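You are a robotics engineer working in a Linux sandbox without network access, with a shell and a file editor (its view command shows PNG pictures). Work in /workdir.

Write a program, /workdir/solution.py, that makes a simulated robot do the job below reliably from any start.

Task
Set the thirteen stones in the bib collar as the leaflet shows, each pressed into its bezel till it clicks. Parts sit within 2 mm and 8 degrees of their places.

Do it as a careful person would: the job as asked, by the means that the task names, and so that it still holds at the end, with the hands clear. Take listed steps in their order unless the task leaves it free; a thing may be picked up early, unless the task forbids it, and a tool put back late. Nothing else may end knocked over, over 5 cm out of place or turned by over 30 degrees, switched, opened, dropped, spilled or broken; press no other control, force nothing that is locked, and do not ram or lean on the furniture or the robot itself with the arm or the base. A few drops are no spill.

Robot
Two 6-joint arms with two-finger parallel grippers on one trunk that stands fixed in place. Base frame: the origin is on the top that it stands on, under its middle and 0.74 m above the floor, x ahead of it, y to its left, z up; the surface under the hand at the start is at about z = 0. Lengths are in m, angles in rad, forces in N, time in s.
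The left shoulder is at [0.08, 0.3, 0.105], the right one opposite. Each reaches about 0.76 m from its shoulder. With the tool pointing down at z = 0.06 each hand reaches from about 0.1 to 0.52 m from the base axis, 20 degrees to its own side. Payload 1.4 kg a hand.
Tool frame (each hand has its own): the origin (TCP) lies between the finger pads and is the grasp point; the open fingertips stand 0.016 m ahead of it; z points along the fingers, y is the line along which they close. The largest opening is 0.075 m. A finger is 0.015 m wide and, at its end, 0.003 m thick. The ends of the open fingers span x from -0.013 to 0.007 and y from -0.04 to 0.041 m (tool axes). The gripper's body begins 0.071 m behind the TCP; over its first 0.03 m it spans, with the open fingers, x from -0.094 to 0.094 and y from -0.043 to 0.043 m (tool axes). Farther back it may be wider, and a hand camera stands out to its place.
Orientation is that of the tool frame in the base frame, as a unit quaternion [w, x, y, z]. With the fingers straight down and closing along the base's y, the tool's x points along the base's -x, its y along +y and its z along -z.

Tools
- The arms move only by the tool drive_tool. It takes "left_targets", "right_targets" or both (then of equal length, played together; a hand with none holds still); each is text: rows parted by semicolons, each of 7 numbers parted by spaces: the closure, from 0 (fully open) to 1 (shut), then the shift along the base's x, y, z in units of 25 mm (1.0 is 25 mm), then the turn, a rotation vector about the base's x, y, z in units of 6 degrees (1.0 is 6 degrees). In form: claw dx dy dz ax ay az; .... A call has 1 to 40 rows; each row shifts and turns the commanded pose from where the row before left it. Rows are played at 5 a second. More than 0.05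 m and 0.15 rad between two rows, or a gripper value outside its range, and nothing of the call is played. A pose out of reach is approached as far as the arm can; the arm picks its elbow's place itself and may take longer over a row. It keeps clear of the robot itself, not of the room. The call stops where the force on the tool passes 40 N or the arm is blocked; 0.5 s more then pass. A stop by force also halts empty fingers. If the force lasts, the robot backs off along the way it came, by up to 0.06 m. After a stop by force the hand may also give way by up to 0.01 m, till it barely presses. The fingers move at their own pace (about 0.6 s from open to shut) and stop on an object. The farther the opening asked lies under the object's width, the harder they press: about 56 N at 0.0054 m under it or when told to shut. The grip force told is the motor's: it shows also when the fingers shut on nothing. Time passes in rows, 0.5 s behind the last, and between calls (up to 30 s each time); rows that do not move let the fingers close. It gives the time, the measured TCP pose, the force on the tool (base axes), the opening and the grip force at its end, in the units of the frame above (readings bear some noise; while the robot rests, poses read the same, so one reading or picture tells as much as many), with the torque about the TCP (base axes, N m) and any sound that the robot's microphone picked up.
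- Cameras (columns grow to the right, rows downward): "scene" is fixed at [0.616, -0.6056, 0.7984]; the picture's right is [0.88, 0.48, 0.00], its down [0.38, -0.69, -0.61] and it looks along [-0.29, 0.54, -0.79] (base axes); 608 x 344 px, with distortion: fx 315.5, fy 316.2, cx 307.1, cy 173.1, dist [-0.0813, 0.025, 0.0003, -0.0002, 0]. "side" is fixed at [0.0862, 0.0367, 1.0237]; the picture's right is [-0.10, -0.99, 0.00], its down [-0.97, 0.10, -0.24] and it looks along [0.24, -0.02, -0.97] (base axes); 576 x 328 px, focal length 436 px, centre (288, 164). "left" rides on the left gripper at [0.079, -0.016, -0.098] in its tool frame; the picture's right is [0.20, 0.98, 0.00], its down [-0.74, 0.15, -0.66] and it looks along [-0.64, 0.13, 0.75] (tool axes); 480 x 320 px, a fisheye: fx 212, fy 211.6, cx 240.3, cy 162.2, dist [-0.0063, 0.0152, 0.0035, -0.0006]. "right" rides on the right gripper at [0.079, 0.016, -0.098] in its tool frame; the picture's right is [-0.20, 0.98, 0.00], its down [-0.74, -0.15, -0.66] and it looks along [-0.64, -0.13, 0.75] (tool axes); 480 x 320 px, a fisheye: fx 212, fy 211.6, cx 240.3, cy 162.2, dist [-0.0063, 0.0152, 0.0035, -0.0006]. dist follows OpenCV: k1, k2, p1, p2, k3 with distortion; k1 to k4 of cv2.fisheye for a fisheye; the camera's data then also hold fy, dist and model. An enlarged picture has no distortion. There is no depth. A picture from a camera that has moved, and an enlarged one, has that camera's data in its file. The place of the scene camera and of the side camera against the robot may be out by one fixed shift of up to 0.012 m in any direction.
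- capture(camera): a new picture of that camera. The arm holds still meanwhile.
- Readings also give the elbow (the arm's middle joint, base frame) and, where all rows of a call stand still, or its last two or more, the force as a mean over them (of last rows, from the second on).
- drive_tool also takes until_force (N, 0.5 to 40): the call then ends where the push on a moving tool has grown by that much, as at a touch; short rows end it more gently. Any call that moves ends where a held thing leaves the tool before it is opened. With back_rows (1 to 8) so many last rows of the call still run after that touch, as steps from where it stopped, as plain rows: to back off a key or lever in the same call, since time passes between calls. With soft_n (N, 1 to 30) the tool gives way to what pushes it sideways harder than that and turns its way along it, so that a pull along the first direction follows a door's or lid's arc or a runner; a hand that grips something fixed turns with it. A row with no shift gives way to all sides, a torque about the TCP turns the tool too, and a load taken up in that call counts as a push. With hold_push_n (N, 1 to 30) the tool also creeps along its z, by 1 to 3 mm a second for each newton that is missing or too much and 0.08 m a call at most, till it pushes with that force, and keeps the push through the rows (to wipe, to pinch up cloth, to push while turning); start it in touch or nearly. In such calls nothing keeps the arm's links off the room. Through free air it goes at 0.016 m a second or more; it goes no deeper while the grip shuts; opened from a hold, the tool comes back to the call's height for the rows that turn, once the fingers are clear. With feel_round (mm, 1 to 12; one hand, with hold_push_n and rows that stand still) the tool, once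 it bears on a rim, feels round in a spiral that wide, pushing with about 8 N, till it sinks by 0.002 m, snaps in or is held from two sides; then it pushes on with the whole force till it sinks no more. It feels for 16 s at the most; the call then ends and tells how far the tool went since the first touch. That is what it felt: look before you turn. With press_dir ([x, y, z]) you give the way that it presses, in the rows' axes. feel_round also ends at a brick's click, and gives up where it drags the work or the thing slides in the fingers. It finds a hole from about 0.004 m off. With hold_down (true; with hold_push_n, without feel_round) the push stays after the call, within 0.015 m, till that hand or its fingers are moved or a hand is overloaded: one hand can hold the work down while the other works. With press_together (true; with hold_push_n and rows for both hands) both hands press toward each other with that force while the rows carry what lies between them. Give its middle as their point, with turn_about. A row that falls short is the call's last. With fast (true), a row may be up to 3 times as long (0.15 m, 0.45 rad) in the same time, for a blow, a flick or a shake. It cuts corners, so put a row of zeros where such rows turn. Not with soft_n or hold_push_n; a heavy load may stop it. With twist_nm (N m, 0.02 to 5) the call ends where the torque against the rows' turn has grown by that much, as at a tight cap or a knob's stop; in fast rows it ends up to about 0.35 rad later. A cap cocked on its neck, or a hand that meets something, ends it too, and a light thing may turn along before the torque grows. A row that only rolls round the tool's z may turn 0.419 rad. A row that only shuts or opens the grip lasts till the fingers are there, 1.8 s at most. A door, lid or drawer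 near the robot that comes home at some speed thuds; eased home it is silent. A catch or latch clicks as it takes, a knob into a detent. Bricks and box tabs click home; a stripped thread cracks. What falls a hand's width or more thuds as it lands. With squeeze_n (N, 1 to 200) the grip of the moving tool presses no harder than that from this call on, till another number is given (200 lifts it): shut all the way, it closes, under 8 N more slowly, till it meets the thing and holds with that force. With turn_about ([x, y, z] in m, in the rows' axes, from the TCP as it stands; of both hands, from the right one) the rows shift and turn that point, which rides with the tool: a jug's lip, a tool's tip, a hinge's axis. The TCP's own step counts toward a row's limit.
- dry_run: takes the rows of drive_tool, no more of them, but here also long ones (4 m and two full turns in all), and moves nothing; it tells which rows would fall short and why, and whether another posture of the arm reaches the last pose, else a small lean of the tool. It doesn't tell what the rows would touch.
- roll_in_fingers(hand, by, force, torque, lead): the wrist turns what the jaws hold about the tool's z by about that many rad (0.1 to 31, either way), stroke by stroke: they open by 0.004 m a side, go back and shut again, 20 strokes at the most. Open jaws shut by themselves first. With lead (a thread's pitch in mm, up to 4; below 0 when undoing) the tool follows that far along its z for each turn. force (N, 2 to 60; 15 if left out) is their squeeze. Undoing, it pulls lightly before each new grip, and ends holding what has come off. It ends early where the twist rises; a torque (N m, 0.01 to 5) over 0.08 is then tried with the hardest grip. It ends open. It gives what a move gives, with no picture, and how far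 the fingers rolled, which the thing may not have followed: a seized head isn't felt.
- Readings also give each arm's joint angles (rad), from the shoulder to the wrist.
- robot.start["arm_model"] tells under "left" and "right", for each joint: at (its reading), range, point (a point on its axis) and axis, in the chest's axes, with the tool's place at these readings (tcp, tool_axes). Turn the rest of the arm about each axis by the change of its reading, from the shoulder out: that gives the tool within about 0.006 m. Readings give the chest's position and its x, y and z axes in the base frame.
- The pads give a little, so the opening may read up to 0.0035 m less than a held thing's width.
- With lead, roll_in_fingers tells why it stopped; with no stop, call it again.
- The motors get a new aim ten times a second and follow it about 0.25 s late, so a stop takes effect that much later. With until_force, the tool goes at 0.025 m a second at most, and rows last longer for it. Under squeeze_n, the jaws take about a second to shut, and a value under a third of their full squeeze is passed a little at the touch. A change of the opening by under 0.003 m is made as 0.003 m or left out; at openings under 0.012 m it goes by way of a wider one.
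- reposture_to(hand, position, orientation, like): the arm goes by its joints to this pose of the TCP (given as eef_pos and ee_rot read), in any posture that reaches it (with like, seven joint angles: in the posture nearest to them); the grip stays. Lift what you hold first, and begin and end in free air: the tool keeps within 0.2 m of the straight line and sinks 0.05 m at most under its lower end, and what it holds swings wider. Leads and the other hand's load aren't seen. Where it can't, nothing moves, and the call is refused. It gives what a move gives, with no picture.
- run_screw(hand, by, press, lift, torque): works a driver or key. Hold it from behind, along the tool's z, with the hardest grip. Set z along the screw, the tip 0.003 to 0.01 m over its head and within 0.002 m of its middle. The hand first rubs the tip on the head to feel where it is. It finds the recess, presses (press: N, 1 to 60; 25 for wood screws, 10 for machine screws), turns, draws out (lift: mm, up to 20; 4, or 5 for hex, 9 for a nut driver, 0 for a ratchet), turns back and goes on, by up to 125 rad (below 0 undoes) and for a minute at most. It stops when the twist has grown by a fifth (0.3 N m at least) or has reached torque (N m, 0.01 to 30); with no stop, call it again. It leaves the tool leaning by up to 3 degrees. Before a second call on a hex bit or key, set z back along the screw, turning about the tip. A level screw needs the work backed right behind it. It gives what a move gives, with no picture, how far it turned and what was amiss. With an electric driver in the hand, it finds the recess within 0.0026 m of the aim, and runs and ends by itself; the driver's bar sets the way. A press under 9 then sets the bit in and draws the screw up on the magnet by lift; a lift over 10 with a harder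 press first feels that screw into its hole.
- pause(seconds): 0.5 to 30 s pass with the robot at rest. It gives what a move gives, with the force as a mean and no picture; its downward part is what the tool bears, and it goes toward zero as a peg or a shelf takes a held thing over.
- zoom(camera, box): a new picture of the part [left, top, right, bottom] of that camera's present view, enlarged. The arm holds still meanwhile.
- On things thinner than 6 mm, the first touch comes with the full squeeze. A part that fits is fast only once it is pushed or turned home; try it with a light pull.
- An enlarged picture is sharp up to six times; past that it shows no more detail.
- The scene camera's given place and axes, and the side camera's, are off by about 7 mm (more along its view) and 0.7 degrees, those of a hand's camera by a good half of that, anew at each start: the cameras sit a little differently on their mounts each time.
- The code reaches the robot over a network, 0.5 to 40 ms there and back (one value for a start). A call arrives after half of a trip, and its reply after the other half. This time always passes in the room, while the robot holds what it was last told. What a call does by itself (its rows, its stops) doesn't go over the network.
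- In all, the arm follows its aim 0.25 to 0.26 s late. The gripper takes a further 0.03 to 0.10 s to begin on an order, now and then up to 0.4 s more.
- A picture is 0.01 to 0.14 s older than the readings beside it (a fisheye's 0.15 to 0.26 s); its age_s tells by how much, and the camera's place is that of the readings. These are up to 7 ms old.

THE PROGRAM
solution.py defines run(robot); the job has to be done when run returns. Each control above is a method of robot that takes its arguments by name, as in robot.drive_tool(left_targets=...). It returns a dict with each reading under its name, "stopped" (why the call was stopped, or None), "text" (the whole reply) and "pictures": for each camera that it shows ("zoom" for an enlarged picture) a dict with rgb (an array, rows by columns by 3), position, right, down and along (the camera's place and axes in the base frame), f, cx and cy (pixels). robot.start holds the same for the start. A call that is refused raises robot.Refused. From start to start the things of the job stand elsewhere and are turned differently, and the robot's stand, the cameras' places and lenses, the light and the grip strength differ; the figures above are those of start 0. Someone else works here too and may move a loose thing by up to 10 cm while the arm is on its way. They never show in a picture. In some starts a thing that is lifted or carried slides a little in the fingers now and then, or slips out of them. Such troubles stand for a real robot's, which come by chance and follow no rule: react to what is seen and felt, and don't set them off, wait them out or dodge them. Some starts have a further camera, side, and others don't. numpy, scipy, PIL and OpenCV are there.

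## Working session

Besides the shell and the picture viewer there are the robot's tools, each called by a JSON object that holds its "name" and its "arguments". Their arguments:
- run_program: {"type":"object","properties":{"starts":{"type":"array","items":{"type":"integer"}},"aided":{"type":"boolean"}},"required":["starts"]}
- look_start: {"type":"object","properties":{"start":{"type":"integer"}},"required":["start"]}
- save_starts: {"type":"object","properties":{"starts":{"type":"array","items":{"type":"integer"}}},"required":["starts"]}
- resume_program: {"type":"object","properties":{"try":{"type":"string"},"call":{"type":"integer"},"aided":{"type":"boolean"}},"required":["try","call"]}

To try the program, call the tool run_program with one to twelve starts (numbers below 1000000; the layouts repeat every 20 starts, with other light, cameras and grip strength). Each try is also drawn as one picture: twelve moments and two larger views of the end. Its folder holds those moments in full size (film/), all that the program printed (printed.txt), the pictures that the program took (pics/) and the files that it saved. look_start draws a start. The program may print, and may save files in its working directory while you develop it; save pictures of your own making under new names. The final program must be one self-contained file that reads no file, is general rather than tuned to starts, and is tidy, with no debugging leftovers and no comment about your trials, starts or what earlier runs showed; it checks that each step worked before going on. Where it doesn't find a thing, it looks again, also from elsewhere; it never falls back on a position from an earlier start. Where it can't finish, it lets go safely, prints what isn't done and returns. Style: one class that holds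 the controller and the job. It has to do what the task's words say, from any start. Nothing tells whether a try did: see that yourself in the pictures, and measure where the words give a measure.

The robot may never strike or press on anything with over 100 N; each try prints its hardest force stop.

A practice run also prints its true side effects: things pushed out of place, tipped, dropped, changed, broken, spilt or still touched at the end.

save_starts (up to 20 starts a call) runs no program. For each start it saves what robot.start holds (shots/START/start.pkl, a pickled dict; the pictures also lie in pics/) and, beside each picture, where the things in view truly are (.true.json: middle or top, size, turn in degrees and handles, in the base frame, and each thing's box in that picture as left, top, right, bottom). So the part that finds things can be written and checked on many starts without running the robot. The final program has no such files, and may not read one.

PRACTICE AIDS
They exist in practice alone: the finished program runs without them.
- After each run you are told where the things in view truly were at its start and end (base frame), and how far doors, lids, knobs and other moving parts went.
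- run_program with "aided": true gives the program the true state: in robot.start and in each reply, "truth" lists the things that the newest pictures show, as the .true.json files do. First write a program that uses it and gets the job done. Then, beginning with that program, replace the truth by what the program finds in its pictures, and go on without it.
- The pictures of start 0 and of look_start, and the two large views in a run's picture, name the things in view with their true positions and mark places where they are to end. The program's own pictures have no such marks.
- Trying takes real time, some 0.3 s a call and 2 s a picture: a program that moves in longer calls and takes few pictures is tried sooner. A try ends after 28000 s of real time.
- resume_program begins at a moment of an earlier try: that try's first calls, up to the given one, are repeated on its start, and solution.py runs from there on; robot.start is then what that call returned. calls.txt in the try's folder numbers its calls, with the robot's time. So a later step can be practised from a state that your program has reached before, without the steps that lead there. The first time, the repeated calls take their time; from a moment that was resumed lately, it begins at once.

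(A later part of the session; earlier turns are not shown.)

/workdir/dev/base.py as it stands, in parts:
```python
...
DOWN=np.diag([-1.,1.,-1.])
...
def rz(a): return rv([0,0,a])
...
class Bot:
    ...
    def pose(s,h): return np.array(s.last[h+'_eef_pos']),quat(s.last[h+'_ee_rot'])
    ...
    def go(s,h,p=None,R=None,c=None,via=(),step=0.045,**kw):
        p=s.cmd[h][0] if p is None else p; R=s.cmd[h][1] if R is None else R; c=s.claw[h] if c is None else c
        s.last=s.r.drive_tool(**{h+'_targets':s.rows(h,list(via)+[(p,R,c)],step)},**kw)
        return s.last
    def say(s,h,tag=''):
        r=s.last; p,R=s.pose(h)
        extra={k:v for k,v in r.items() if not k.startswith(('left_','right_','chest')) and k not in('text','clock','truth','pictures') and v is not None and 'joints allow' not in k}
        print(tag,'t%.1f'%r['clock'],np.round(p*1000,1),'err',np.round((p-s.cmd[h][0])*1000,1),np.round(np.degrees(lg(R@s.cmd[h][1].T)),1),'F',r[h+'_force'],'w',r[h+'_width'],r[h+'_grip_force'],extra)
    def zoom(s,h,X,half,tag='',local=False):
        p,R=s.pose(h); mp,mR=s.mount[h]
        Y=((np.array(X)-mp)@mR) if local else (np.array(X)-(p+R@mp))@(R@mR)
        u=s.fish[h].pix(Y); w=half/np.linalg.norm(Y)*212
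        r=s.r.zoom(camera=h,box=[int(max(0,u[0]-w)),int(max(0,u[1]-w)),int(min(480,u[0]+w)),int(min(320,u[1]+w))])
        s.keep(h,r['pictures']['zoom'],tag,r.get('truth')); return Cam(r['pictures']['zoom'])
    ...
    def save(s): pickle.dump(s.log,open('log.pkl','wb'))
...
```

```bash
cd /workdir && cat dev/base.py && cat src/10_head.py src/20_parts.py src/30_pics.py
```

```text
import numpy as np, cv2, pickle, time
from scipy.spatial.transform import Rotation as Rot
np.set_printoptions(precision=4,suppress=True,linewidth=200)
DOWN=np.diag([-1.,1.,-1.])
def rv(v): return cv2.Rodrigues(np.asarray(v,float))[0]
def lg(R): return Rot.from_matrix(R).as_rotvec()
def rz(a): return rv([0,0,a])
def quat(q): return Rot.from_quat([q[1],q[2],q[3],q[0]]).as_matrix()
class Kin:
    def __init__(s,start,h):
        m=start['arm_model'][h]; idx=[i for i,a in enumerate(m['axis']) if np.linalg.norm(a)>.5]
        s.idx=idx
        c=np.array(start['chest position']); A=np.array(start['chest axes']).T
        s.at=np.array(m['at'])[idx]; s.lim=np.array(m['range'])[idx]
        s.pt=np.array(m['point'])[idx]@A.T+c; ax=np.array(m['axis'])[idx]@A.T; s.ax=ax/np.linalg.norm(ax,axis=1)[:,None]
        s.p0=A@np.array(m['tcp'])+c; s.R0=Rot.from_matrix(A@np.array(m['tool_axes']).T).as_matrix()
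    def fk(s,q,jac=False):
        R=np.eye(3); t=np.zeros(3); P=[];W=[]
        for i in range(6):
            P.append(R@s.pt[i]+t); W.append(R@s.ax[i])
            Ri=rv(s.ax[i]*(q[i]-s.at[i])); t=R@(s.pt[i]-Ri@s.pt[i])+t; R=R@Ri
        p=R@s.p0+t; R=R@s.R0
        if not jac: return p,R
        P=np.array(P);W=np.array(W)
        return p,R,np.vstack([np.cross(W,p-P).T,W.T]),P
    def ik(s,p,R,q=None,margin=0.0):
        q=s.at.copy() if q is None else np.array(q,float)
        for it in range(40):
            p1,R1,J,_=s.fk(q,True)
            e=np.r_[p-p1,cv2.Rodrigues(R@R1.T)[0].ravel()]
            if np.abs(e).max()<1e-5: return q,True
            d=np.linalg.solve(J.T@J+1e-5*np.eye(6),J.T@e); d*=min(1,0.4/np.abs(d).max())
            q=np.clip(q+d,s.lim[:,0]+margin,s.lim[:,1]-margin)
        return q,False
class Cam:
    def __init__(s,p):
        s.rgb=p['rgb']; s.pos=np.array(p['position'],float)
        s.R=Rot.from_matrix(np.array([p['right'],p['down'],p['along']]).T).as_matrix()
        s.K=np.array([[p['f'],0,p['cx']],[0,p.get('fy',p['f']),p['cy']],[0,0,1.]])
        s.model=p.get('model'); s.dist=np.array(p.get('dist',np.zeros(5)),float)
    def local(s,X): return (np.asarray(X,float)-s.pos)@s.R
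    def pix(s,Y):
        Y=np.asarray(Y,float); sh=Y.shape[:-1]; Y=Y.reshape(-1,3)
        if s.model=='fisheye':
            r=np.hypot(Y[:,0],Y[:,1])+1e-12; t=np.arctan2(r,Y[:,2]); k=s.dist
            u=Y[:,:2]*(t*(1+k[0]*t**2+k[1]*t**4+k[2]*t**6+k[3]*t**8)/r)[:,None]
        else:
            u=Y[:,:2]/np.maximum(Y[:,2:],1e-6); r2=(u**2).sum(1)[:,None]
            u=u*(1+s.dist[0]*r2+s.dist[1]*r2**2)
        return (u*np.diag(s.K)[:2]+s.K[:2,2]).reshape(*sh,2)
    def project(s,X): return s.pix(s.local(X))
class Bot:
    def __init__(s,robot):
        s.r=robot; s.last=robot.start; s.K={h:Kin(robot.start,h) for h in('left','right')}
        s.cmd={h:(s.pose(h)[0],DOWN.copy()) for h in s.K}; s.claw={h:0. for h in s.K}
        s.fish={h:Cam(robot.start['pictures'][h]) for h in s.K}
        s.mount={h:((s.fish[h].pos-s.pose(h)[0])@s.pose(h)[1],s.pose(h)[1].T@s.fish[h].R) for h in s.K}
        s.log=[]
    def pose(s,h): return np.array(s.last[h+'_eef_pos']),quat(s.last[h+'_ee_rot'])
    def rows(s,h,way,step=0.045):
        out=[];p0,R0=s.cmd[h]
        for p,R,c in way:
            dp=np.array(p)-p0; dr=lg(R@R0.T); n=int(max(1,np.ceil(np.linalg.norm(dp)/step),np.ceil(np.linalg.norm(dr)/0.14)))
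            out+=['%.4f %.4f %.4f %.4f %.4f %.4f %.4f'%(c,*(dp/n/0.025),*(dr/n/np.radians(6)))]*n
            p0,R0=np.array(p,float),R
        s.cmd[h]=(p0,R0); s.claw[h]=c
        return ';'.join(out)
    def go(s,h,p=None,R=None,c=None,via=(),step=0.045,**kw):
        p=s.cmd[h][0] if p is None else p; R=s.cmd[h][1] if R is None else R; c=s.claw[h] if c is None else c
        s.last=s.r.drive_tool(**{h+'_targets':s.rows(h,list(via)+[(p,R,c)],step)},**kw)
        return s.last
    def say(s,h,tag=''):
        r=s.last; p,R=s.pose(h)
        extra={k:v for k,v in r.items() if not k.startswith(('left_','right_','chest')) and k not in('text','clock','truth','pictures') and v is not None and 'joints allow' not in k}
        print(tag,'t%.1f'%r['clock'],np.round(p*1000,1),'err',np.round((p-s.cmd[h][0])*1000,1),np.round(np.degrees(lg(R@s.cmd[h][1].T)),1),'F',r[h+'_force'],'w',r[h+'_width'],r[h+'_grip_force'],extra)
    def zoom(s,h,X,half,tag='',local=False):
        p,R=s.pose(h); mp,mR=s.mount[h]
        Y=((np.array(X)-mp)@mR) if local else (np.array(X)-(p+R@mp))@(R@mR)
        u=s.fish[h].pix(Y); w=half/np.linalg.norm(Y)*212
        r=s.r.zoom(camera=h,box=[int(max(0,u[0]-w)),int(max(0,u[1]-w)),int(min(480,u[0]+w)),int(min(320,u[1]+w))])
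        s.keep(h,r['pictures']['zoom'],tag,r.get('truth')); return Cam(r['pictures']['zoom'])
    def cap(s,h,tag=''):
        r=s.r.capture(camera=h); s.keep(h,r['pictures'][h],tag,r.get('truth')); return Cam(r['pictures'][h])
    def keep(s,h,pic,tag,truth):
        s.log.append(dict(h=h,pic=pic,tag=tag,truth=truth,read={k:v for k,v in s.last.items() if k not in('pictures','truth','text')}))
    def save(s): pickle.dump(s.log,open('log.pkl','wb'))
def alltruth(robot):
    return robot.start['truth']
def fixed_zoom(b,name,X,half,tag=''):
    c=Cam(b.r.start['pictures'][name]); u=c.project(np.array(X)); w=half/np.linalg.norm(np.array(X)-c.pos)*c.K[0,0]
    r=b.r.zoom(camera=name,box=[int(u[0]-w*1.75),int(u[1]-w),int(u[0]+w*1.75),int(u[1]+w)]); b.keep(name,r['pictures']['zoom'],tag,r.get('truth'))
def settle(b,h,p,n=3,tol=0.001):
    for i in range(n):
        e=np.array(p)-b.pose(h)[0]
        if np.abs(e).max()<tol: break
        b.go(h,b.cmd[h][0]+e)
"""Set the thirteen stones in the bib collar, in the order of the leaflet."""
from types import SimpleNamespace as Record

import cv2
import numpy as np
from scipy.optimize import least_squares
from scipy.spatial.transform import Rotation

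MM = 0.001
DEG = np.pi / 180
UP = np.array([0.0, 0.0, 1.0])
DOWN = np.diag([-1.0, 1.0, -1.0])


# ---------------------------------------------------------------- geometry

def turn(vector):
    return cv2.Rodrigues(np.asarray(vector, float))[0]


def turn_z(angle):
    return turn([0.0, 0.0, angle])


def turn_vector(matrix):
    return Rotation.from_matrix(matrix).as_rotvec()


def unit(v):
    return v / (np.linalg.norm(v, axis=-1, keepdims=True) + 1e-12)


def circle(angles):
    return np.c_[np.cos(angles), np.sin(angles)]


def lifted(points, z):
    return np.c_[points, np.broadcast_to(z, len(points))]


def along_outline(corners, spacing):
    """Evenly spread points and outward normals of an anticlockwise polygon."""
    edges = np.roll(corners, -1, 0) - corners
    ends = np.cumsum(np.linalg.norm(edges, axis=1))
    count = spacing if isinstance(spacing, int) else int(ends[-1] / spacing)
    at = (np.arange(count) + 0.5) * ends[-1] / count
    i = np.searchsorted(ends, at)
    ways = unit(edges[i])
    return corners[i] + edges[i] - ways * (ends[i] - at)[:, None], np.c_[ways[:, 1], -ways[:, 0]]


def grown(corners, by):
    """An anticlockwise polygon with every side moved outward."""
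    ways = unit(np.roll(corners, -1, 0) - corners)
    after = np.c_[ways[:, 1], -ways[:, 0]]
    before = np.roll(after, 1, 0)
    return corners + by * (before + after) / (1 + (before * after).sum(1))[:, None]


# ---------------------------------------------------------------- the parts
# Collar frame: origin on the table under the middle of the neck ring, x from the bib to the ring.

MAT_Z = 12 * MM
BEZEL_Z = 19 * MM
BEZEL_WALL = 2.1 * MM

OUTLINES = {
    "round": 8 * MM * circle(np.arange(32) * np.pi / 16),
    "oval": MM * circle(np.arange(32) * np.pi / 16) * [11.5, 8.0],
    "square": MM * np.array([(8, -5.7), (8, 5.7), (5.7, 8), (-5.7, 8),
                             (-8, 5.7), (-8, -5.7), (-5.7, -8), (5.7, -8)]),
    "hexagon": 11.2 * MM * circle((30 + 60 * np.arange(6)) * DEG),
    "drop": MM * np.vstack([[(17.6, -1.2), (17.6, 1.2)], 10.5 * circle(np.linspace(57, 303, 23) * DEG)]),
}


def bezel(shape, colour, radius, angle):
    at = radius * MM * np.array([-np.cos(angle * DEG), np.sin(angle * DEG)])
    return Record(shape=shape, colour=colour, at=at, rim=grown(OUTLINES[shape], BEZEL_WALL) + at)


LEAFLET_STEPS = [
    [bezel("round", "teal", 82, a) for a in (-66, -22, 22, 66)],
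    [bezel("round", "yellow", 82, 0)] + [bezel("round", "red", 82, a) for a in (-44, 44)],
    [bezel("square", "blue", 113, a) for a in (-34, 34)],
    [bezel("oval", "white", 116, a) for a in (-17, 17)],
    [bezel("drop", "green", 149.4, 0), bezel("hexagon", "purple", 112, 0)],
]
BEZELS = [b for step in LEAFLET_STEPS for b in step]
BIB_SIDE = MM * np.array([(-14, 70), (-31, 89), (-57, 87.5), (-100, 83), (-163, 12), (-169, 0)])
BIB = np.vstack([BIB_SIDE, BIB_SIDE[-2::-1] * [1, -1], 65.5 * MM * circle(np.linspace(258, 102, 15) * DEG)])


# ---------------------------------------------------------------- pictures

def as_view(picture):
    axes = np.array([picture["right"], picture["down"], picture["along"]]).T
    return Record(rgb=np.asarray(picture["rgb"], np.float32), pos=np.array(picture["position"], float),
                  rot=Rotation.from_matrix(axes).as_matrix(), model=picture.get("model"),
                  focal=np.array([picture["f"], picture.get("fy", picture["f"])], float),
                  centre=np.array([picture["cx"], picture["cy"]], float),
                  dist=np.array(picture.get("dist", np.zeros(4)), float))


def moved(view, pos, rot):
    return Record(**{**vars(view), "pos": pos, "rot": rot})


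def project(view, points):
    local = (points - view.pos) @ view.rot
    k = view.dist
    if view.model == "fisheye":
        off = np.hypot(local[..., :1], local[..., 1:2]) + 1e-12
        t = np.arctan2(off, local[..., 2:])
        flat = local[..., :2] / off * t * (1 + k[0] * t**2 + k[1] * t**4 + k[2] * t**6 + k[3] * t**8)
    else:
        flat = local[..., :2] / np.maximum(local[..., 2:], 1e-4)
        if view.model:
            r2 = np.minimum((flat**2).sum(-1, keepdims=True), 4.0)
            flat = flat * (1 + k[0] * r2 + k[1] * r2**2)
    return flat * view.focal + view.centre


def sample(image, pixels):
    """Image values at pixel places; NaN outside the picture."""
    at = np.clip(pixels, -1e4, 1e4).astype(np.float32)
    return cv2.remap(image, at[..., 0], at[..., 1], cv2.INTER_LINEAR, borderValue=(np.nan,) * 4)


def blurred(image, sigma):
    return cv2.GaussianBlur(image, (0, 0), sigma)


def blueness(rgb):
    return np.log((rgb[..., 2] + 8) / (rgb[..., 0] + 8))


def peak_offsets(scores, places):
    """Place and height of the highest peak in each row of scores."""
    k = np.clip(scores.argmax(1), 1, len(places) - 2)
    rows = np.arange(len(scores))
    a, b, c = scores[rows, k - 1], scores[rows, k], scores[rows, k + 1]
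    shift = np.clip(0.5 * (a - c) / np.minimum(a - 2 * b + c, -1e-6), -1, 1)
    return places[k] + shift * (places[1] - places[0]), b


def plane_grid(x_range, y_range, cell, z):
    xs, ys = np.arange(*x_range, cell), np.arange(*y_range, cell)
    return np.stack([*np.meshgrid(xs, ys, indexing="ij"), np.full((len(xs), len(ys)), z)], -1)


def painted(grid, polygons):
    """A mask over a plane grid, from (polygon, value) pairs."""
    cell = grid[1, 0, 0] - grid[0, 0, 0]
    mask = np.zeros(grid.shape[:2], np.uint8)
    for polygon, value in polygons:
        corners = np.round((polygon - grid[0, 0, :2])[:, ::-1] / cell * 16).astype(np.int32)
        cv2.fillPoly(mask, [corners], 255 * value, cv2.LINE_AA, 4)
    return mask.astype(np.float32) / 255


def plane_blueness(view, grid):
    plane = sample(blueness(blurred(view.rgb, 0.7)), project(view, grid))
    seen = np.isfinite(plane)
    if seen.sum() < 100:
        return np.zeros_like(plane)
    return np.clip(np.where(seen, plane - np.median(plane[seen]), 0), -0.5, 0.9).astype(np.float32)
```

```bash
cd /workdir && cat src/40_collar.py dev/lib.py dev/e4.py tmp/truth.py tmp/crops.py tmp/mont.py
```

```text
# ---------------------------------------------------------------- seeing the collar

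def collar_pattern(grid, yaw=0.0):
    rot = turn_z(yaw)[:2, :2]
    return painted(grid, [(BIB @ rot.T, 1)] + [(b.rim @ rot.T, 0) for b in BEZELS])


def search_collar(view):
    """(match, origin, yaw) of the best likeness of the collar lying anywhere before the robot."""
    cell = 3 * MM
    grid = plane_grid((-0.05, 0.85), (-0.6, 0.6), cell, BEZEL_Z)
    plane = plane_blueness(view, grid)
    patch = plane_grid((-0.12, 0.12), (-0.12, 0.12), cell, 0)
    best = (-1.0, None, None)
    for yaw in np.arange(-180, 180, 5) * DEG:
        middle = turn_z(yaw) @ [-0.09, 0, 0]
        scores = cv2.matchTemplate(plane, blurred(collar_pattern(patch + middle, yaw), 0.7), cv2.TM_CCOEFF_NORMED)
        scores[cv2.blur(plane**2, patch.shape[:2], anchor=(0, 0))[:len(scores), :scores.shape[1]] < 0.005] = 0
        i, j = np.unravel_index(scores.argmax(), scores.shape)
        if scores[i, j] > best[0]:
            best = (scores[i, j], (grid[i, j] - patch[0, 0] - middle) * [1, 1, 0], yaw)
    return best


def shifted_view(view, x):
    return moved(view, view.pos + x[:3], turn(x[3:]) @ view.rot)


def rough_collar_fit(view, filled):
    """Correct a camera pose (collar frame) that is out by up to some centimetres."""
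    cell, pad, near = 1 * MM, 45, 9
    grid = plane_grid((-0.235, 0.055), (-0.155, 0.155), cell, BEZEL_Z)
    plane = plane_blueness(view, grid)
    pattern = blurred(collar_pattern(grid), 1.0)
    scores = cv2.matchTemplate(plane, pattern[pad:-pad, pad:-pad], cv2.TM_CCOEFF_NORMED)
    shift = np.array(np.unravel_index(scores.argmax(), scores.shape)) - pad
    places, pixels = [], []
    for b in BEZELS:
        if b in filled:
            continue
        i, j = np.round((b.at - grid[0, 0, :2]) / cell).astype(int)
        u, v = i + shift[0], j + shift[1]
        window = plane[u - 18 - near:u + 19 + near, v - 18 - near:v + 19 + near]
        scores = cv2.matchTemplate(window, pattern[i - 18:i + 19, j - 18:j + 19], cv2.TM_CCOEFF_NORMED)
        if scores.max() > 0.55:
            du, dv = np.array(np.unravel_index(scores.argmax(), scores.shape)) - near
            places.append(grid[i, j])
            pixels.append(project(view, grid[u + du, v + dv]))
    if len(places) < 4:
        return moved(view, view.pos - np.r_[shift * cell, 0], view.rot)
    places, pixels = np.array(places), np.array(pixels)
    scale = view.focal[0] * MM / np.linalg.norm(places - view.pos, axis=1)[:, None]

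    def misfit(x):
        return np.r_[((project(shifted_view(view, x), places) - pixels) / scale).ravel(), x[:3] / 0.02, x[3:] / 0.07]
    return shifted_view(view, least_squares(misfit, np.zeros(6), loss="soft_l1", x_scale=0.02).x)


def fine_collar_fit(view, filled, reaches=(3.0, 1.5, 0.8, 0.6), slack=(0.02, 0.07)):
    """Fit a camera pose (collar frame) to the bezels' rims; gives it and the share of rim points found."""
    points, normals = map(np.vstack, zip(*(along_outline(b.rim, 36) for b in BEZELS)))
    covered = np.repeat([b in filled for b in BEZELS], 36)
    usable = ~covered | ((unit(view.pos[:2] - points) * normals).sum(1) > 0.1)
    points, normals = lifted(points[usable], BEZEL_Z), lifted(normals[usable], 0)
    tangents = np.cross(UP, normals)
    cloth = sample(view.rgb, project(view, points + 3 * MM * normals)[None])[0]
    cloth = cloth[np.isfinite(cloth).all(1)]
    if len(cloth) < 40:
        return view, 0.0
    ratio = np.percentile(cloth[:, 0] / (cloth[:, 2] + 1), 30)
    gold = blurred(view.rgb[..., 0] - ratio * view.rgb[..., 2], 0.7)
    x = np.zeros(6)
    for reach in reaches:
        now = shifted_view(view, x)
        pixels = project(now, points)
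        ways = unit(project(now, points + 0.1 * MM * tangents) - pixels)
        outward = np.c_[-ways[:, 1], ways[:, 0]]
        outward *= np.sign(((project(now, points + 0.1 * MM * normals) - pixels) * outward).sum(1))[:, None]
        per_mm = view.focal[0] * MM / np.linalg.norm(points - now.pos, axis=1)
        span = max(2, int(reach * np.median(per_mm)))
        places = np.arange(-span - 3, span + 3.1, 0.5)
        profile = sample(gold, pixels[:, None] + outward[:, None] * places[:, None])
        inside = np.isfinite(profile).all(1)
        profile = np.nan_to_num(profile)
        drop = profile[:, 4:-8] - profile[:, 8:-4]
        offsets, height = peak_offsets(drop - 0.7 * np.abs(profile[:, 12:]) * (reach > 1), places[6:-6])
        good = inside & (height > 8)
        if good.sum() < 40:
            return view, 0.0
        targets = pixels + outward * offsets[:, None]

        def misfit(y):
            gap = ((project(shifted_view(view, y), points[good]) - targets[good]) * outward[good]).sum(1)
            return np.r_[gap / per_mm[good] / (0.15 * reach), y[:3] / slack[0], y[3:] / slack[1]]
        result = least_squares(misfit, x, loss="cauchy", x_scale=0.02, max_nfev=12)
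        x = result.x
    return shifted_view(view, x), (np.abs(result.fun[:-6]) < 2.5).sum() / max(inside.sum(), 120)

import glob as _g, pickle, sys, time, json
for _f in sorted(_g.glob('/workdir/src/[1-8]*.py')): exec(compile(open(_f).read(),_f,'exec'))
np.set_printoptions(precision=4,suppress=True,linewidth=200)
def true_collar(T):
    t=[t for t in T if t['name']=='bib collar'][0]; A=turn_z((t['yaw']+90)*DEG); return np.array(t['centre'])*[1,1,0]+A@[.051,0,0],A
def run(robot):
    b=Bot(robot); T=robot.start['truth']
    col=[t for t in T if t['name']=='bib collar'][0]; A=rz(np.radians(col['yaw']+90)); c=np.array(col['centre'])+A@[-.05,0,0]
    rng=np.random.default_rng(int(abs(robot.start['left_eef_pos'][0])*1e4))
    for h,sg in(('right',-1),('left',1)):
        K=b.K[h]; n=0
        b.go(h,[.33,sg*.28,.10],DOWN,0)
        b.zoom(h,[0,0,0.014],0.055,'fingers',True)
        b.go(h,c=0.6); b.zoom(h,[0,0,0.014],0.03,'fingers',True)
        b.go(h,c=1); b.zoom(h,[0,0,0.014],0.03,'fingers',True)
        if h=='left' and robot.start['pictures']['side']['position'][2]<.4:
            for yaw,cl in((0,0),(-np.pi/2,0.),(-np.pi/2,.75)):
                P=np.array([.3,.3,.08]); R=rz(yaw)@DOWN; b.go(h,P,R,cl,via=[(P,R,cl)]*3); fixed_zoom(b,'side',P+[0,0,.06],.09,'body'); fixed_zoom(b,'side',P+[0,0,.01],.035,'body')
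            b.go(h,[.33,sg*.28,.10],DOWN,1)
        for it in range(6000):
            p=np.array([rng.uniform(.15,.48),c[1]+sg*rng.uniform(-.1,.35),rng.uniform(.06,.09)])
            az=np.arctan2(p[1]-sg*.3,p[0]-.06)
            R=rz(az+rng.uniform(-1.6,1.6))@rv([0,rng.uniform(-.5,.5),0])@DOWN
            cp=p+R@b.mount[h][0]; d=(c-cp)@(R@b.mount[h][1])
            if d[2]<0 or abs(d[0]/d[2])>.9 or not -.6<d[1]/d[2]<-.0 or np.linalg.norm(d)>.33: continue
            p0,R0=b.cmd[h]; q=None; ok=True
            if np.linalg.norm(lg(R@R0.T))>2: continue
            for t in np.linspace(0,1,8):
                q,o=K.ik(p0+(p-p0)*t,rv(lg(R@R0.T)*t)@R0,q,0.05); ok&=o
                if not ok: break
            if not ok: continue
            keep=b.cmd[h]; rows=b.rows(h,[(p,R,1)]); b.cmd[h]=keep
            if 'short' in robot.dry_run(**{h+'_targets':rows})['text']: continue
            b.go(h,p,R,1,via=[(p,R,1)]*2)
            b.zoom(h,c,0.085,'collar'); n+=1
            if n in(3,):
                for d in([0,0,.02],[0,.02,0],[.02,0,0]):
                    b.go(h,p,R,1,via=[(p+d,R,1)]*2+[(p,R,1)]*2); b.zoom(h,c,0.085,'collar')
            if n==16: break
        b.go(h,b.cmd[h][0]*[1,1,0]+[0,0,.09]); b.go(h,[.33,sg*.38,.1],DOWN)
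        b.say(h)
    b.save()
import json,glob,pickle
def things(s):
    out={}
    for f in glob.glob(f'/workdir/shots/{s}/pics/*.true.json'):
        for t in json.load(open(f))['things']:
            out[(t['name'],tuple(t['centre']))]=t
    return list(out.values())
if __name__=='__main__':
  for s in range(20):
    T=things(s)
    d=pickle.load(open(f'shots/{s}/start.pkl','rb'))
    print('---',s,len(T),d['left_eef_pos'],d['right_eef_pos'],d['chest position'],d['left_elbow'])
    for t in sorted(T,key=lambda t:t['name']):
        print('  ',t['name'],t['centre'],t['size'] if 'stone' not in t['name'] else '',t['yaw'],t['tilt'])
import sys,pickle,cv2,numpy as np,glob
out=sys.argv[1]; cols=int(sys.argv[2]); size=int(sys.argv[3]); pat=sys.argv[4]
ims=[]
for d in sys.argv[5:]:
    for i,e in enumerate(pickle.load(open(d+'/log.pkl','rb'))):
        if not __import__('re').search(pat,e['tag']): continue
        r=e['pic']['rgb']; im=np.zeros((size,size,3),np.uint8); s=size/max(r.shape[:2]); r=cv2.resize(r,None,fx=s,fy=s,interpolation=cv2.INTER_AREA)[:size,:size]; im[:r.shape[0],:r.shape[1]]=r
        cv2.putText(im,'%d %s'%(i,e['tag']),(2,11),0,0.38,(255,255,0),1); ims.append(im)
while len(ims)%cols: ims.append(np.zeros_like(ims[0]))
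cv2.imwrite(out,np.vstack([np.hstack(ims[i:i+cols]) for i in range(0,len(ims),cols)])[...,::-1])
import sys,cv2,numpy as np
out=sys.argv[1]; cols=int(sys.argv[2]); sc=float(sys.argv[3]); fs=sys.argv[4:]
ims=[cv2.imread(f) for f in fs]
ims=[cv2.resize(i,None,fx=sc,fy=sc,interpolation=cv2.INTER_AREA if sc<1 else cv2.INTER_CUBIC) for i in ims]
H=max(i.shape[0] for i in ims); W=max(i.shape[1] for i in ims)
rows=(len(ims)+cols-1)//cols
S=np.zeros((rows*H,cols*W,3),np.uint8)
for k,(i,f) in enumerate(zip(ims,fs)):
    y,x=k//cols*H,k%cols*W
    S[y:y+i.shape[0],x:x+i.shape[1]]=i
    cv2.putText(S,f.split('/')[-1].split('.')[0],(x+3,y+12),0,0.4,(0,0,255),1)
cv2.imwrite(out,S)
```

View /workdir/start0/pics/000_scene.png

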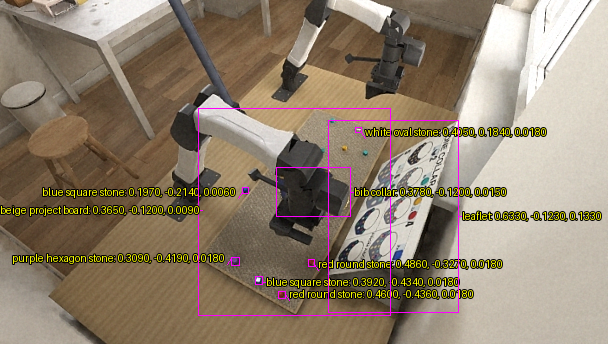

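```bash
cd /workdir && python tmp/truth.py | grep -v leaflet | head -120
```

```text
--- 0 16 [0.3959, 0.2959, 0.1154] [0.3967, -0.2964, 0.1213] [0.0, -0.0, 0.1051] [0.1929, 0.299, 0.3439]
   beige project board [0.365, -0.12, 0.009] [0.68, 0.3, 0.017] -90.0 0
   bib collar [0.378, -0.12, 0.015] [0.182, 0.241, 0.008] -90.0 0
   blue square stone [0.392, -0.434, 0.018]  -70.0 0
   blue square stone [0.197, -0.214, 0.006]  62.0 0
   green drop stone [0.2, -0.154, 0.006]  -64.0 0
   purple hexagon stone [0.309, -0.419, 0.018]  -68.0 0
   red round stone [0.46, -0.436, 0.018]  40.0 0
   red round stone [0.486, -0.327, 0.018]  35.0 0
   teal round stone [0.339, 0.033, 0.018]  84.0 0
   teal round stone [0.47, 0.092, 0.018]  -165.0 0
   teal round stone [0.403, -0.281, 0.018]  -62.0 0
   teal round stone [0.306, 0.18, 0.018]  71.0 0
   white oval stone [0.405, 0.184, 0.018]  110.0 0
   white oval stone [0.199, 0.064, 0.006]  153.0 0
   yellow round stone [0.4, 0.078, 0.018]  -85.0 0
--- 1 16 [0.3968, 0.2955, 0.115] [0.3972, -0.2959, 0.1206] [-0.0, -0.0001, 0.1049] [0.1922, 0.2992, 0.3441]
   beige project board [0.365, -0.02, 0.009] [0.68, 0.3, 0.017] -90.0 0
   bib collar [0.378, -0.02, 0.015] [0.182, 0.241, 0.008] -90.0 0
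   blue square stone [0.383, -0.346, 0.018]  29.0 0
   blue square stone [0.243, -0.151, 0.018]  -14.0 0
   green drop stone [0.254, 0.15, 0.018]  148.0 0
   purple hexagon stone [0.181, -0.019, 0.006]  -40.0 180
   red round stone [0.442, -0.329, 0.018]  125.0 0
   red round stone [0.449, -0.146, 0.018]  -74.0 0
   teal round stone [0.454, 0.178, 0.018]  83.0 0
   teal round stone [0.445, 0.14, 0.018]  40.0 0
   teal round stone [0.384, -0.238, 0.018]  33.0 0
   teal round stone [0.275, 0.252, 0.018]  -89.0 0
   white oval stone [0.33, 0.297, 0.018]  35.0 0
   white oval stone [0.223, 0.245, 0.018]  17.0 0
   yellow round stone [0.478, 0.209, 0.018]  -74.0 0
--- 2 16 [0.3972, 0.2965, 0.1154] [0.3969, -0.2962, 0.1207] [0.0001, 0.0, 0.105] [0.1931, 0.2991, 0.3439]
   beige project board [0.315, 0.03, 0.009] [0.68, 0.3, 0.017] -90.0 0
   bib collar [0.328, 0.03, 0.015] [0.182, 0.241, 0.008] -90.0 0
   blue square stone [0.337, -0.275, 0.018]  123.0 0
   blue square stone [0.299, -0.328, 0.006]  -12.0 180
   green drop stone [0.259, 0.369, 0.018]  16.0 0
   purple hexagon stone [0.231, -0.291, 0.018]  -176.0 0
   red round stone [0.388, -0.258, 0.018]  172.0 0
   red round stone [0.402, -0.185, 0.018]  -28.0 0
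   teal round stone [0.404, 0.244, 0.018]  -89.0 0
   teal round stone [0.359, 0.143, 0.018]  -14.0 0
   teal round stone [0.354, -0.169, 0.018]  23.0 0
   teal round stone [0.224, 0.2, 0.018]  131.0 0
   white oval stone [0.301, 0.39, 0.006]  -77.0 180
   white oval stone [0.18, 0.19, 0.018]  -43.0 0
   yellow round stone [0.398, 0.195, 0.018]  29.0 0
--- 3 16 [0.3972, 0.2958, 0.1153] [0.3981, -0.2961, 0.1208] [-0.0, 0.0, 0.1049] [0.193, 0.2991, 0.3439]
   beige project board [0.365, -0.12, 0.009] [0.68, 0.3, 0.017] -90.0 0
   bib collar [0.378, -0.12, 0.015] [0.182, 0.241, 0.008] -90.0 0
   blue square stone [0.421, -0.414, 0.018]  36.0 0
   blue square stone [0.202, -0.16, 0.01]  -89.0 90
   green drop stone [0.227, 0.159, 0.018]  45.0 0
   purple hexagon stone [0.308, -0.452, 0.018]  -169.0 0
   red round stone [0.352, -0.376, 0.018]  23.0 0
   red round stone [0.401, -0.326, 0.018]  124.0 0
   teal round stone [0.443, 0.066, 0.018]  156.0 0
   teal round stone [0.358, -0.266, 0.018]  92.0 0
   teal round stone [0.411, -0.253, 0.018]  -167.0 0
   teal round stone [0.287, 0.004, 0.018]  79.0 0
   white oval stone [0.391, 0.169, 0.018]  -117.0 0
   white oval stone [0.28, 0.159, 0.018]  115.0 0
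   yellow round stone [0.381, 0.095, 0.018]  48.0 0
--- 4 16 [0.3057, 0.296, 0.1207] [0.398, -0.2961, 0.12] [0.0001, -0.0001, 0.1051] [0.1, 0.3001, 0.3681]
   beige project board [0.414, -0.11, 0.009] [0.68, 0.3, 0.017] -45.0 0
   bib collar [0.423, -0.1, 0.015] [0.182, 0.241, 0.008] -45.0 0
   blue square stone [0.596, -0.284, 0.018]  -81.0 0
   blue square stone [0.315, -0.215, 0.018]  -1.0 0
   green drop stone [0.214, -0.066, 0.018]  102.0 0
   purple hexagon stone [0.506, -0.318, 0.018]  100.0 0
   red round stone [0.658, -0.195, 0.018]  117.0 0
   red round stone [0.59, -0.163, 0.018]  -103.0 0
   teal round stone [0.356, -0.003, 0.018]  40.0 0
   teal round stone [0.29, -0.021, 0.018]  -87.0 0
   teal round stone [0.395, 0.033, 0.018]  -50.0 0
   teal round stone [0.129, 0.023, 0.018]  129.0 0
   white oval stone [0.22, 0.155, 0.018]  73.0 0
   white oval stone [0.129, 0.085, 0.018]  116.0 0
   yellow round stone [0.397, 0.076, 0.018]  -142.0 0
--- 5 16 [0.3978, 0.2971, 0.1112] [0.3948, -0.2956, 0.123] [-0.0, -0.0001, 0.105] [0.1929, 0.2991, 0.3439]
   beige project board [0.365, -0.02, 0.009] [0.68, 0.3, 0.017] -90.0 0
   bib collar [0.378, -0.02, 0.015] [0.182, 0.241, 0.008] -90.0 0
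   blue square stone [0.425, -0.284, 0.018]  177.0 0
   blue square stone [0.27, -0.188, 0.018]  32.0 0
   green drop stone [0.23, 0.23, 0.018]  116.0 0
   purple hexagon stone [0.198, -0.056, 0.006]  -44.0 0
   red round stone [0.347, -0.35, 0.018]  -120.0 0
   red round stone [0.5, -0.14, 0.018]  -48.0 0
   teal round stone [0.382, 0.19, 0.018]  -158.0 0
   teal round stone [0.475, 0.2, 0.018]  126.0 0
   teal round stone [0.352, -0.168, 0.018]  -69.0 0
   teal round stone [0.29, 0.285, 0.018]  -159.0 0
   white oval stone [0.355, 0.282, 0.018]  -80.0 0
   white oval stone [0.184, 0.185, 0.006]  -116.0 0
   yellow round stone [0.345, 0.168, 0.018]  -11.0 0
--- 6 16 [0.3986, 0.2963, 0.1139] [0.3981, -0.2958, 0.1198] [-0.0001, -0.0001, 0.105] [0.193, 0.299, 0.3439]
   beige project board [0.365, -0.02, 0.009] [0.68, 0.3, 0.017] -90.0 0
   bib collar [0.378, -0.02, 0.015] [0.182, 0.241, 0.008] -90.0 0
   blue square stone [0.363, -0.382, 0.006]  -147.0 180
   blue square stone [0.194, -0.153, 0.006]  99.0 0
   green drop stone [0.312, 0.334, 0.006]  5.0 0
   purple hexagon stone [0.191, -0.192, 0.006]  39.0 180
   red round stone [0.428, -0.327, 0.018]  -8.0 0
   red round stone [0.429, -0.242, 0.018]  -158.0 0
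   teal round stone [0.326, 0.152, 0.018]  108.0 0
   teal round stone [0.452, 0.167, 0.018]  102.0 0
   teal round stone [0.455, -0.185, 0.018]  48.0 0
   teal round stone [0.195, 0.151, 0.006]  -75.0 0
   white oval stone [0.438, 0.259, 0.018]  127.0 0
   white oval stone [0.276, 0.102, 0.018]  99.0 0
   yellow round stone [0.437, 0.133, 0.018]  180.0 0
--- 7 16 [0.3964, 0.2953, 0.1151] [0.3965, -0.2962, 0.1207] [-0.0, -0.0001, 0.105] [0.1932, 0.2992, 0.3441]
   beige project board [0.365, -0.02, 0.009] [0.68, 0.3, 0.017] -90.0 0
   bib collar [0.378, -0.02, 0.015] [0.182, 0.241, 0.008] -90.0 0
   blue square stone [0.386, -0.32, 0.018]  113.0 0
   blue square stone [0.121, -0.056, 0.006]  -18.0 0
   green drop stone [0.236, 0.216, 0.018]  79.0 0
   purple hexagon stone [0.242, -0.231, 0.018]  147.0 0
   red round stone [0.445, -0.316, 0.018]  -91.0 0
```

```bash
cd /workdir && cat > dev/e5.py <<'EOF'
BZ={'teal':[(82,a) for a in(-66,-22,22,66)],'yellow':[(82,0)],'red':[(82,-44),(82,44)],'blue':[(113,-34),(113,34)],'white':[(116,-17),(116,17)],'green':[(149.4,0)],'purple':[(112,0)]}
def near(T,name,p):
    c=[t for t in T if t['name']==name]
    return min(c,key=lambda t:np.linalg.norm(np.array(t['centre'])[:2]-p[:2])) if c else None
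def sync(b,h):
    b.cmd[h]=b.pose(h)
def goto(b,h,p,R,c=None,n=2,**kw):
    for i in range(n):
        sync(b,h); c=b.claw[h] if c is None else c
        b.go(h,p,R,c,**kw)
def run(robot):
    b=Bot(robot); T=robot.start['truth']
    col=[t for t in T if t['name']=='bib collar'][0]; A=rz(np.radians(col['yaw']+90)); O=np.array(col['centre'])*[1,1,0]+A@[.051,0,0]
    k=0
    for t in sorted(T,key=lambda t:t['name'][0] not in 'try'):
        if 'round' not in t['name'] or t['tilt']: continue
        P=np.array(t['centre']); h='left' if P[1]>O[1] else 'right'; sg=1 if h=='left' else -1
        if np.linalg.norm(P[:2]-[.06,sg*.3])>.42: continue
        cand=[z for z in BZ[t['name'].split()[0]]]
        pos=lambda z:O+A@[-z[0]*1e-3*np.cos(np.radians(z[1])),z[0]*1e-3*np.sin(np.radians(z[1])),0]
        if not cand: continue
        z=min(cand,key=lambda z:np.linalg.norm(pos(z)[:2]-[.06,sg*.3])); B=pos(z)
        if np.linalg.norm(B[:2]-[.06,sg*.3])>.44: continue
        BZ[t['name'].split()[0]].remove(z)
        R=rz(np.arctan2(P[1]-sg*.3,P[0]-.06))@DOWN
        goto(b,h,[P[0],P[1],.07],R,0.45,n=1)
        aim=P+[0,0,.035]
        for it in range(2):
            goto(b,h,aim,R); b.go(h)
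            c=b.zoom(h,P,.04,'pre')
            im=cv2.GaussianBlur(c.rgb.astype(np.float32),(0,0),3); ch=im/(im.sum(2,keepdims=True)+30); d=np.linalg.norm(ch-np.median(ch.reshape(-1,3),0),axis=2)*(im.max(2)>70)
            m=(d>.6*d.max()); ys,xs=np.nonzero(m); u=np.array([xs.mean(),ys.mean(),1])
            ray=c.R@np.linalg.solve(c.K,u); S=c.pos+ray*(P[2]-c.pos[2])/ray[2]
            aim=S+[0,0,.035]
        print('==',t['name'],h,P,'seen',S,'bezel',B)
        goto(b,h,S+[0,0,.015],R); b.say(h,'down'); b.zoom(h,[0,0,.014],.03,'at',True)
        b.go(h,c=1); b.say(h,'shut')
        goto(b,h,S+[0,0,.04],R,n=1); b.go(h); b.zoom(h,[0,0,.014],.03,'held',True); b.say(h,'up'); tt=near(b.log[-1]['truth'],t['name'],b.pose(h)[0]); print(tt)
        if b.last[h+'_width']<.01: continue
        R=rz(np.arctan2(B[1]-sg*.3,B[0]-.06))@DOWN
        goto(b,h,B+[0,0,.06],R,n=1); aim=B+[0,0,.045]
        off=np.array([[0,0,0],[.002,0,0],[0,.001,0],[0,.003,0]][k%4]); 
        for it in range(4):
            goto(b,h,aim,R,n=1); b.go(h); b.zoom(h,[0,0,.014],.05,'over',True); tt=near(b.log[-1]['truth'],t['name'],B)
            e=B+[0,0,.028]+off-tt['centre']; aim=b.pose(h)[0]+e; print('  e',e*1000,tt['tilt'])
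        b.say(h,'hover')
        sync(b,h); r=b.go(h,via=[(*b.cmd[h],1)]*10,hold_push_n=8); b.say(h,'push8'); 
        if k==0: print(r['text'])
        b.zoom(h,[0,0,.014],.03,'push',True); print(near(b.log[-1]['truth'],t['name'],B))
        sync(b,h); r=b.go(h,via=[(*b.cmd[h],1)]*3,hold_push_n=20,feel_round=4); b.say(h,'feel');
        if k<2: print(r['text'])
        b.zoom(h,[0,0,.014],.03,'feel',True); print(near(b.log[-1]['truth'],t['name'],B))
        sync(b,h); b.go(h,c=.68); b.say(h,'open')
        goto(b,h,b.pose(h)[0]+[0,0,.03],R,n=1); b.go(h); b.zoom(h,B+[0,0,.02],.04,'after'); print(near(b.log[-1]['truth'],t['name'],B))
        goto(b,h,[.3,sg*.3,.1],DOWN,n=1)
        k+=1
        if k==4: break
    b.save()
EOF
cat dev/base.py dev/e5.py > solution.py
```

```text
(no output)
```

{"name": "run_program", "arguments": {"starts": [5,7], "aided": true}}

```text
start 5: the program ran to its end; ended at 161 s after 152 calls; force stops 0; side effects: none; picture: runs/009_start5/film.png
truly, at the start (base frame, m): teal round stone middle [0.382, 0.19, 0.018], turned -158.0 degrees; teal round stone middle [0.475, 0.2, 0.018], turned 126.0 degrees; teal round stone middle [0.352, -0.168, 0.018], turned -69.0 degrees; teal round stone middle [0.29, 0.285, 0.018], turned -159.0 degrees; red round stone middle [0.347, -0.35, 0.018], turned -120.0 degrees; red round stone middle [0.5, -0.14, 0.018], turned -48.0 degrees; yellow round stone middle [0.345, 0.168, 0.018], turned -11.0 degrees; purple hexagon stone middle [0.198, -0.056, 0.006], turned -44.0 degrees; green drop stone middle [0.23, 0.23, 0.018], turned 116.0 degrees; white oval stone middle [0.355, 0.282, 0.018], turned -80.0 degrees; white oval stone middle [0.184, 0.185, 0.006], turned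 -116.0 degrees; blue square stone middle [0.425, -0.284, 0.018], turned 177.0 degrees; blue square stone middle [0.27, -0.188, 0.018], turned 32.0 degrees; beige project board middle [0.365, -0.02, 0.009], turned -90.0 degrees; bib collar middle [0.378, -0.02, 0.015], turned -90.0 degrees; leaflet middle [0.633, 0.001, 0.133], turned -90.0 degrees
truly, at the end (base frame, m): teal round stone middle [0.354, 0.009, 0.022], turned -161.0 degrees; teal round stone middle [0.475, 0.2, 0.018], turned 126.0 degrees; teal round stone middle [0.357, -0.053, 0.022], turned -26.0 degrees; teal round stone middle [0.395, 0.055, 0.022], turned 66.0 degrees; red round stone middle [0.369, -0.073, 0.025], turned -74.0 degrees; red round stone middle [0.5, -0.14, 0.018], turned -48.0 degrees; yellow round stone middle [0.345, 0.168, 0.018], turned -11.0 degrees; purple hexagon stone middle [0.198, -0.056, 0.006], turned -44.0 degrees; green drop stone middle [0.23, 0.23, 0.018], turned 116.0 degrees; white oval stone middle [0.355, 0.282, 0.018], turned -80.0 degrees; white oval stone middle [0.184, 0.185, 0.006], turned -116.0 degrees; blue square stone middle [0.425, -0.284, 0.018], turned 177.0 degrees; blue square stone middle [0.27, -0.188, 0.018], turned 33.0 degrees; bib collar middle [0.383, -0.021, 0.015], turned -88.0 degrees; beige project board middle [0.365, -0.02, 0.009], turned -90.0 degrees; leaflet middle [0.633, 0.001, 0.133], turned -90.0 degrees
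 [-4.3, 2.5, -0.3] w 0.0143 52.4 {}
push8 t100.2 [389.3  45.   38. ] err [ 0.6 -0.7 -0.9] [-0.6 -0.8  0. ] F [3.8, -1.7, 8.0] w 0.0143 51.7 {}
{'name': 'teal round stone', 'centre': [0.394, 0.056, 0.025], 'size': [0.016, 0.016, 0.012], 'yaw': 168.0, 'tilt': 2, 'foot_top_z': [0.019, 0.031]}
feel t117.0 [390.2  45.3  36.8] err [ 0.9  0.3 -1.2] [ 1.   0.2 -0.4] F [0.8, -0.5, 9.6] w 0.0143 51.9 {'the left tool went since the first touch': [0.0, -0.0002, -0.0001]}
{'name': 'teal round stone', 'centre': [0.394, 0.056, 0.025], 'size': [0.016, 0.016, 0.012], 'yaw': 168.0, 'tilt': 3, 'foot_top_z': [0.019, 0.031]}
open t117.9 [391.7  44.   33.9] err [ 1.5 -1.3 -2.9] [-0.5 -0.3 -0. ] F [0.2, 0.4, 9.5] w 0.0243 0.0 {}
{'name': 'teal round stone', 'centre': [0.393, 0.052, 0.022], 'size': [0.016, 0.016, 0.012], 'yaw': 148.0, 'tilt': 0, 'foot_top_z': [0.016, 0.028]}
== red round stone right [ 0.347 -0.35   0.018] seen [ 0.3413 -0.3529  0.018 ] bezel [ 0.37  -0.077  0.   ]
down t128.0 [ 340.6 -353.1   32.9] err [-0.7 -0.2 -0.1] [0.2 0.1 0.1] F [-2.3, 0.8, 2.3] w 0.0414 0.1 {}
shut t128.9 [ 340.9 -352.7   32.3] err [-0.4  0.2 -0.7] [ 0.2 -0.   0.1] F [-0.4, -0.4, 2.2] w 0.0144 51.6 {}
up t130.3 [ 337.4 -351.7   49.6] err [-3.9  1.2 -8.4] [0.5 1.6 0.2] F [0.6, -0.4, -2.7] w 0.0144 51.8 {}
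{'name': 'red round stone', 'centre': [0.342, -0.354, 0.035], 'size': [0.016, 0.016, 0.012], 'yaw': -119.0, 'tilt': 2, 'foot_top_z': [0.028, 0.041]}
  e [-3.9859 -2.962  -5.    ] 1
  e [1.0141 0.038  3.    ] 2
  e [1.0141 0.038  3.    ] 2
  e [ 1.0141 -0.962   3.    ] 2
hover t138.0 [367.5 -79.7  41.8] err [-1.  -0.1 -2.9] [-0.2  0.3  0.2] F [3.3, 1.5, 0.0] w 0.0144 52.5 {}
push8 t140.7 [367.  -79.9  40.7] err [-0.5 -0.2 -1.1] [ 0.3 -0.5  0. ] F [5.5, 3.9, 8.3] w 0.0144 51.6 {}
{'name': 'red round stone', 'centre': [0.369, -0.073, 0.025], 'size': [0.016, 0.016, 0.012], 'yaw': -73.0, 'tilt': 1, 'foot_top_z': [0.019, 0.031]}
feel t157.5 [368.4 -81.   39.7] err [ 1.4 -1.1 -1. ] [ 2.3 -1.3 -0.7] F [0.7, 1.6, 9.9] w 0.0144 51.9 {'the right tool went since the first touch': [0.0004, 0.0001, -0.0002]}
{'name': 'red round stone', 'centre': [0.369, -0.073, 0.025], 'size': [0.016, 0.016, 0.012], 'yaw': -74.0, 'tilt': 1, 'foot_top_z': [0.019, 0.031]}
open t158.2 [367.8 -81.9  35.7] err [-0.6 -0.9 -4. ] [-0.  -0.   0.1] F [-1.1, -0.3, 7.9] w 0.0243 0.1 {}
{'name': 'red round stone', 'centre': [0.369, -0.073, 0.025], 'size': [0.016, 0.016, 0.012], 'yaw': -74.0, 'tilt': 0, 'foot_top_z': [0.019, 0.031]}

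start 7: the program ran to its end; ended at 166 s after 152 calls; force stops 1, the hardest at 40 N; side effects: none; picture: runs/009_start7/film.png
truly, at the start (base frame, m): teal round stone middle [0.467, 0.153, 0.018], turned -27.0 degrees; teal round stone middle [0.394, 0.195, 0.018], turned -55.0 degrees; teal round stone middle [0.435, -0.186, 0.018], turned 89.0 degrees; teal round stone middle [0.268, 0.284, 0.018], turned 145.0 degrees; red round stone middle [0.445, -0.316, 0.018], turned -91.0 degrees; red round stone middle [0.45, 0.099, 0.018], turned 124.0 degrees; yellow round stone middle [0.334, 0.142, 0.018], turned -94.0 degrees; purple hexagon stone middle [0.242, -0.231, 0.018], turned 147.0 degrees; green drop stone middle [0.236, 0.216, 0.018], turned 79.0 degrees; white oval stone middle [0.337, 0.316, 0.018], turned 159.0 degrees; white oval stone middle [0.303, 0.235, 0.018], turned 109.0 degrees; blue square stone middle [0.386, -0.32, 0.018], turned 113.0 degrees; blue square stone middle [0.121, -0.056, 0.006], turned -18.0 degrees; beige project board middle [0.365, -0.02, 0.009], turned -90.0 degrees; bib collar middle [0.378, -0.02, 0.015], turned -90.0 degrees; leaflet middle [0.634, -0.028, 0.133], turned -89.0 degrees
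truly, at the end (base frame, m): teal round stone middle [0.467, 0.153, 0.018], turned -27.0 degrees; teal round stone middle [0.354, 0.004, 0.022], turned -130.0 degrees; teal round stone middle [0.355, -0.057, 0.023], turned 123.0 degrees; teal round stone middle [0.393, 0.052, 0.022], turned 95.0 degrees; red round stone middle [0.372, -0.074, 0.025], turned -53.0 degrees; red round stone middle [0.45, 0.099, 0.018], turned 124.0 degrees; yellow round stone middle [0.334, 0.142, 0.018], turned -94.0 degrees; purple hexagon stone middle [0.242, -0.231, 0.018], turned 147.0 degrees; green drop stone middle [0.236, 0.216, 0.018], turned 79.0 degrees; white oval stone middle [0.337, 0.316, 0.018], turned 158.0 degrees; white oval stone middle [0.303, 0.235, 0.018], turned 109.0 degrees; blue square stone middle [0.386, -0.32, 0.018], turned 113.0 degrees; blue square stone middle [0.121, -0.056, 0.006], turned -18.0 degrees; bib collar middle [0.383, -0.024, 0.015], turned -86.0 degrees; beige project board middle [0.365, -0.02, 0.009], turned -90.0 degrees; leaflet middle [0.634, -0.028, 0.133], turned -89.0 degrees
w 0.0146 58.3 {'the left tool went since the first touch': [0.0, -0.0006, -0.0002]}
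{'name': 'teal round stone', 'centre': [0.394, 0.056, 0.025], 'size': [0.016, 0.016, 0.012], 'yaw': 94.0, 'tilt': 1, 'foot_top_z': [0.019, 0.031]}
open t121.0 [390.8  57.4  35.5] err [ 0.6 -1.3 -3.2] [-0.1 -0.2 -0.3] F [-0.2, -0.4, 8.2] w 0.0245 0.0 {}
{'name': 'teal round stone', 'centre': [0.393, 0.052, 0.022], 'size': [0.016, 0.016, 0.012], 'yaw': 95.0, 'tilt': 0, 'foot_top_z': [0.016, 0.028]}
== red round stone right [ 0.445 -0.316  0.018] seen [ 0.445  -0.3153  0.018 ] bezel [ 0.37  -0.077  0.   ]
down t131.7 [ 445.9 -315.2   35.5] err [0.9 0.1 2.5] [ 0.2 -0.3 -0. ] F [4.5, -0.4, 1.8] w 0.0416 0.0 {}
shut t132.7 [ 445.1 -316.    35.4] err [ 0.1 -0.7  2.4] [ 0.1 -0.2 -0.1] F [-2.8, 0.5, -0.8] w 0.0141 57.8 {}
up t134.2 [ 442.4 -315.5   50.3] err [-2.6 -0.2 -7.7] [ 0.1  0.9 -0.1] F [-0.3, -0.3, -1.6] w 0.0141 58.1 {}
{'name': 'red round stone', 'centre': [0.441, -0.316, 0.033], 'size': [0.016, 0.016, 0.012], 'yaw': -91.0, 'tilt': 2, 'foot_top_z': [0.027, 0.039]}
  e [ 0.0141 -0.962  -3.    ] 1
  e [0.0141 1.038  1.    ] 1
  e [0.0141 1.038  1.    ] 1
  e [-0.9859  0.038   1.    ] 1
hover t142.0 [371.9 -75.3  44.2] err [ 1.2 -0.2 -1.2] [-0.1 -0.1  0. ] F [0.6, 0.6, 0.4] w 0.0141 57.9 {}
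push8 t144.7 [372.4 -75.2  42. ] err [ 0.5  0.1 -2.2] [ 0.4 -0.5  0. ] F [4.3, 3.2, 8.2] w 0.0141 58.1 {}
{'name': 'red round stone', 'centre': [0.372, -0.074, 0.025], 'size': [0.016, 0.016, 0.012], 'yaw': -52.0, 'tilt': 0, 'foot_top_z': [0.019, 0.031]}
feel t161.5 [371.4 -74.3  41.5] err [-1.   0.9 -0.5] [ 0.4 -0.8 -0.6] F [1.8, 1.0, 10.4] w 0.0141 57.7 {'the right tool went since the first touch': [0.0002, -0.0005, 0.0]}
{'name': 'red round stone', 'centre': [0.372, -0.074, 0.025], 'size': [0.016, 0.016, 0.012], 'yaw': -53.0, 'tilt': 0, 'foot_top_z': [0.019, 0.031]}
open t162.7 [372.3 -74.1  36.1] err [ 0.9  0.2 -5.4] [-0.2  0.2 -0. ] F [-0.1, 0.6, 0.6] w 0.024 0.1 {'stopped': 'stopped in row 1 (right hand): the force on the tool passed its limit at 40 N (the readings are from after the stop); the commanded pose is now the measured one', 'stops so far': '1, the hardest at 40 N', 'stopped in row 1 (right hand)': 'the force on the tool passed its limit at 40 N (the readings are from after the stop); the commanded pose is now the measured one'}
{'name': 'red round stone', 'centre': [0.372, -0.074, 0.025], 'size': [0.016, 0.016, 0.012], 'yaw': -53.0, 'tilt': 0, 'foot_top_z': [0.019, 0.031]}
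```

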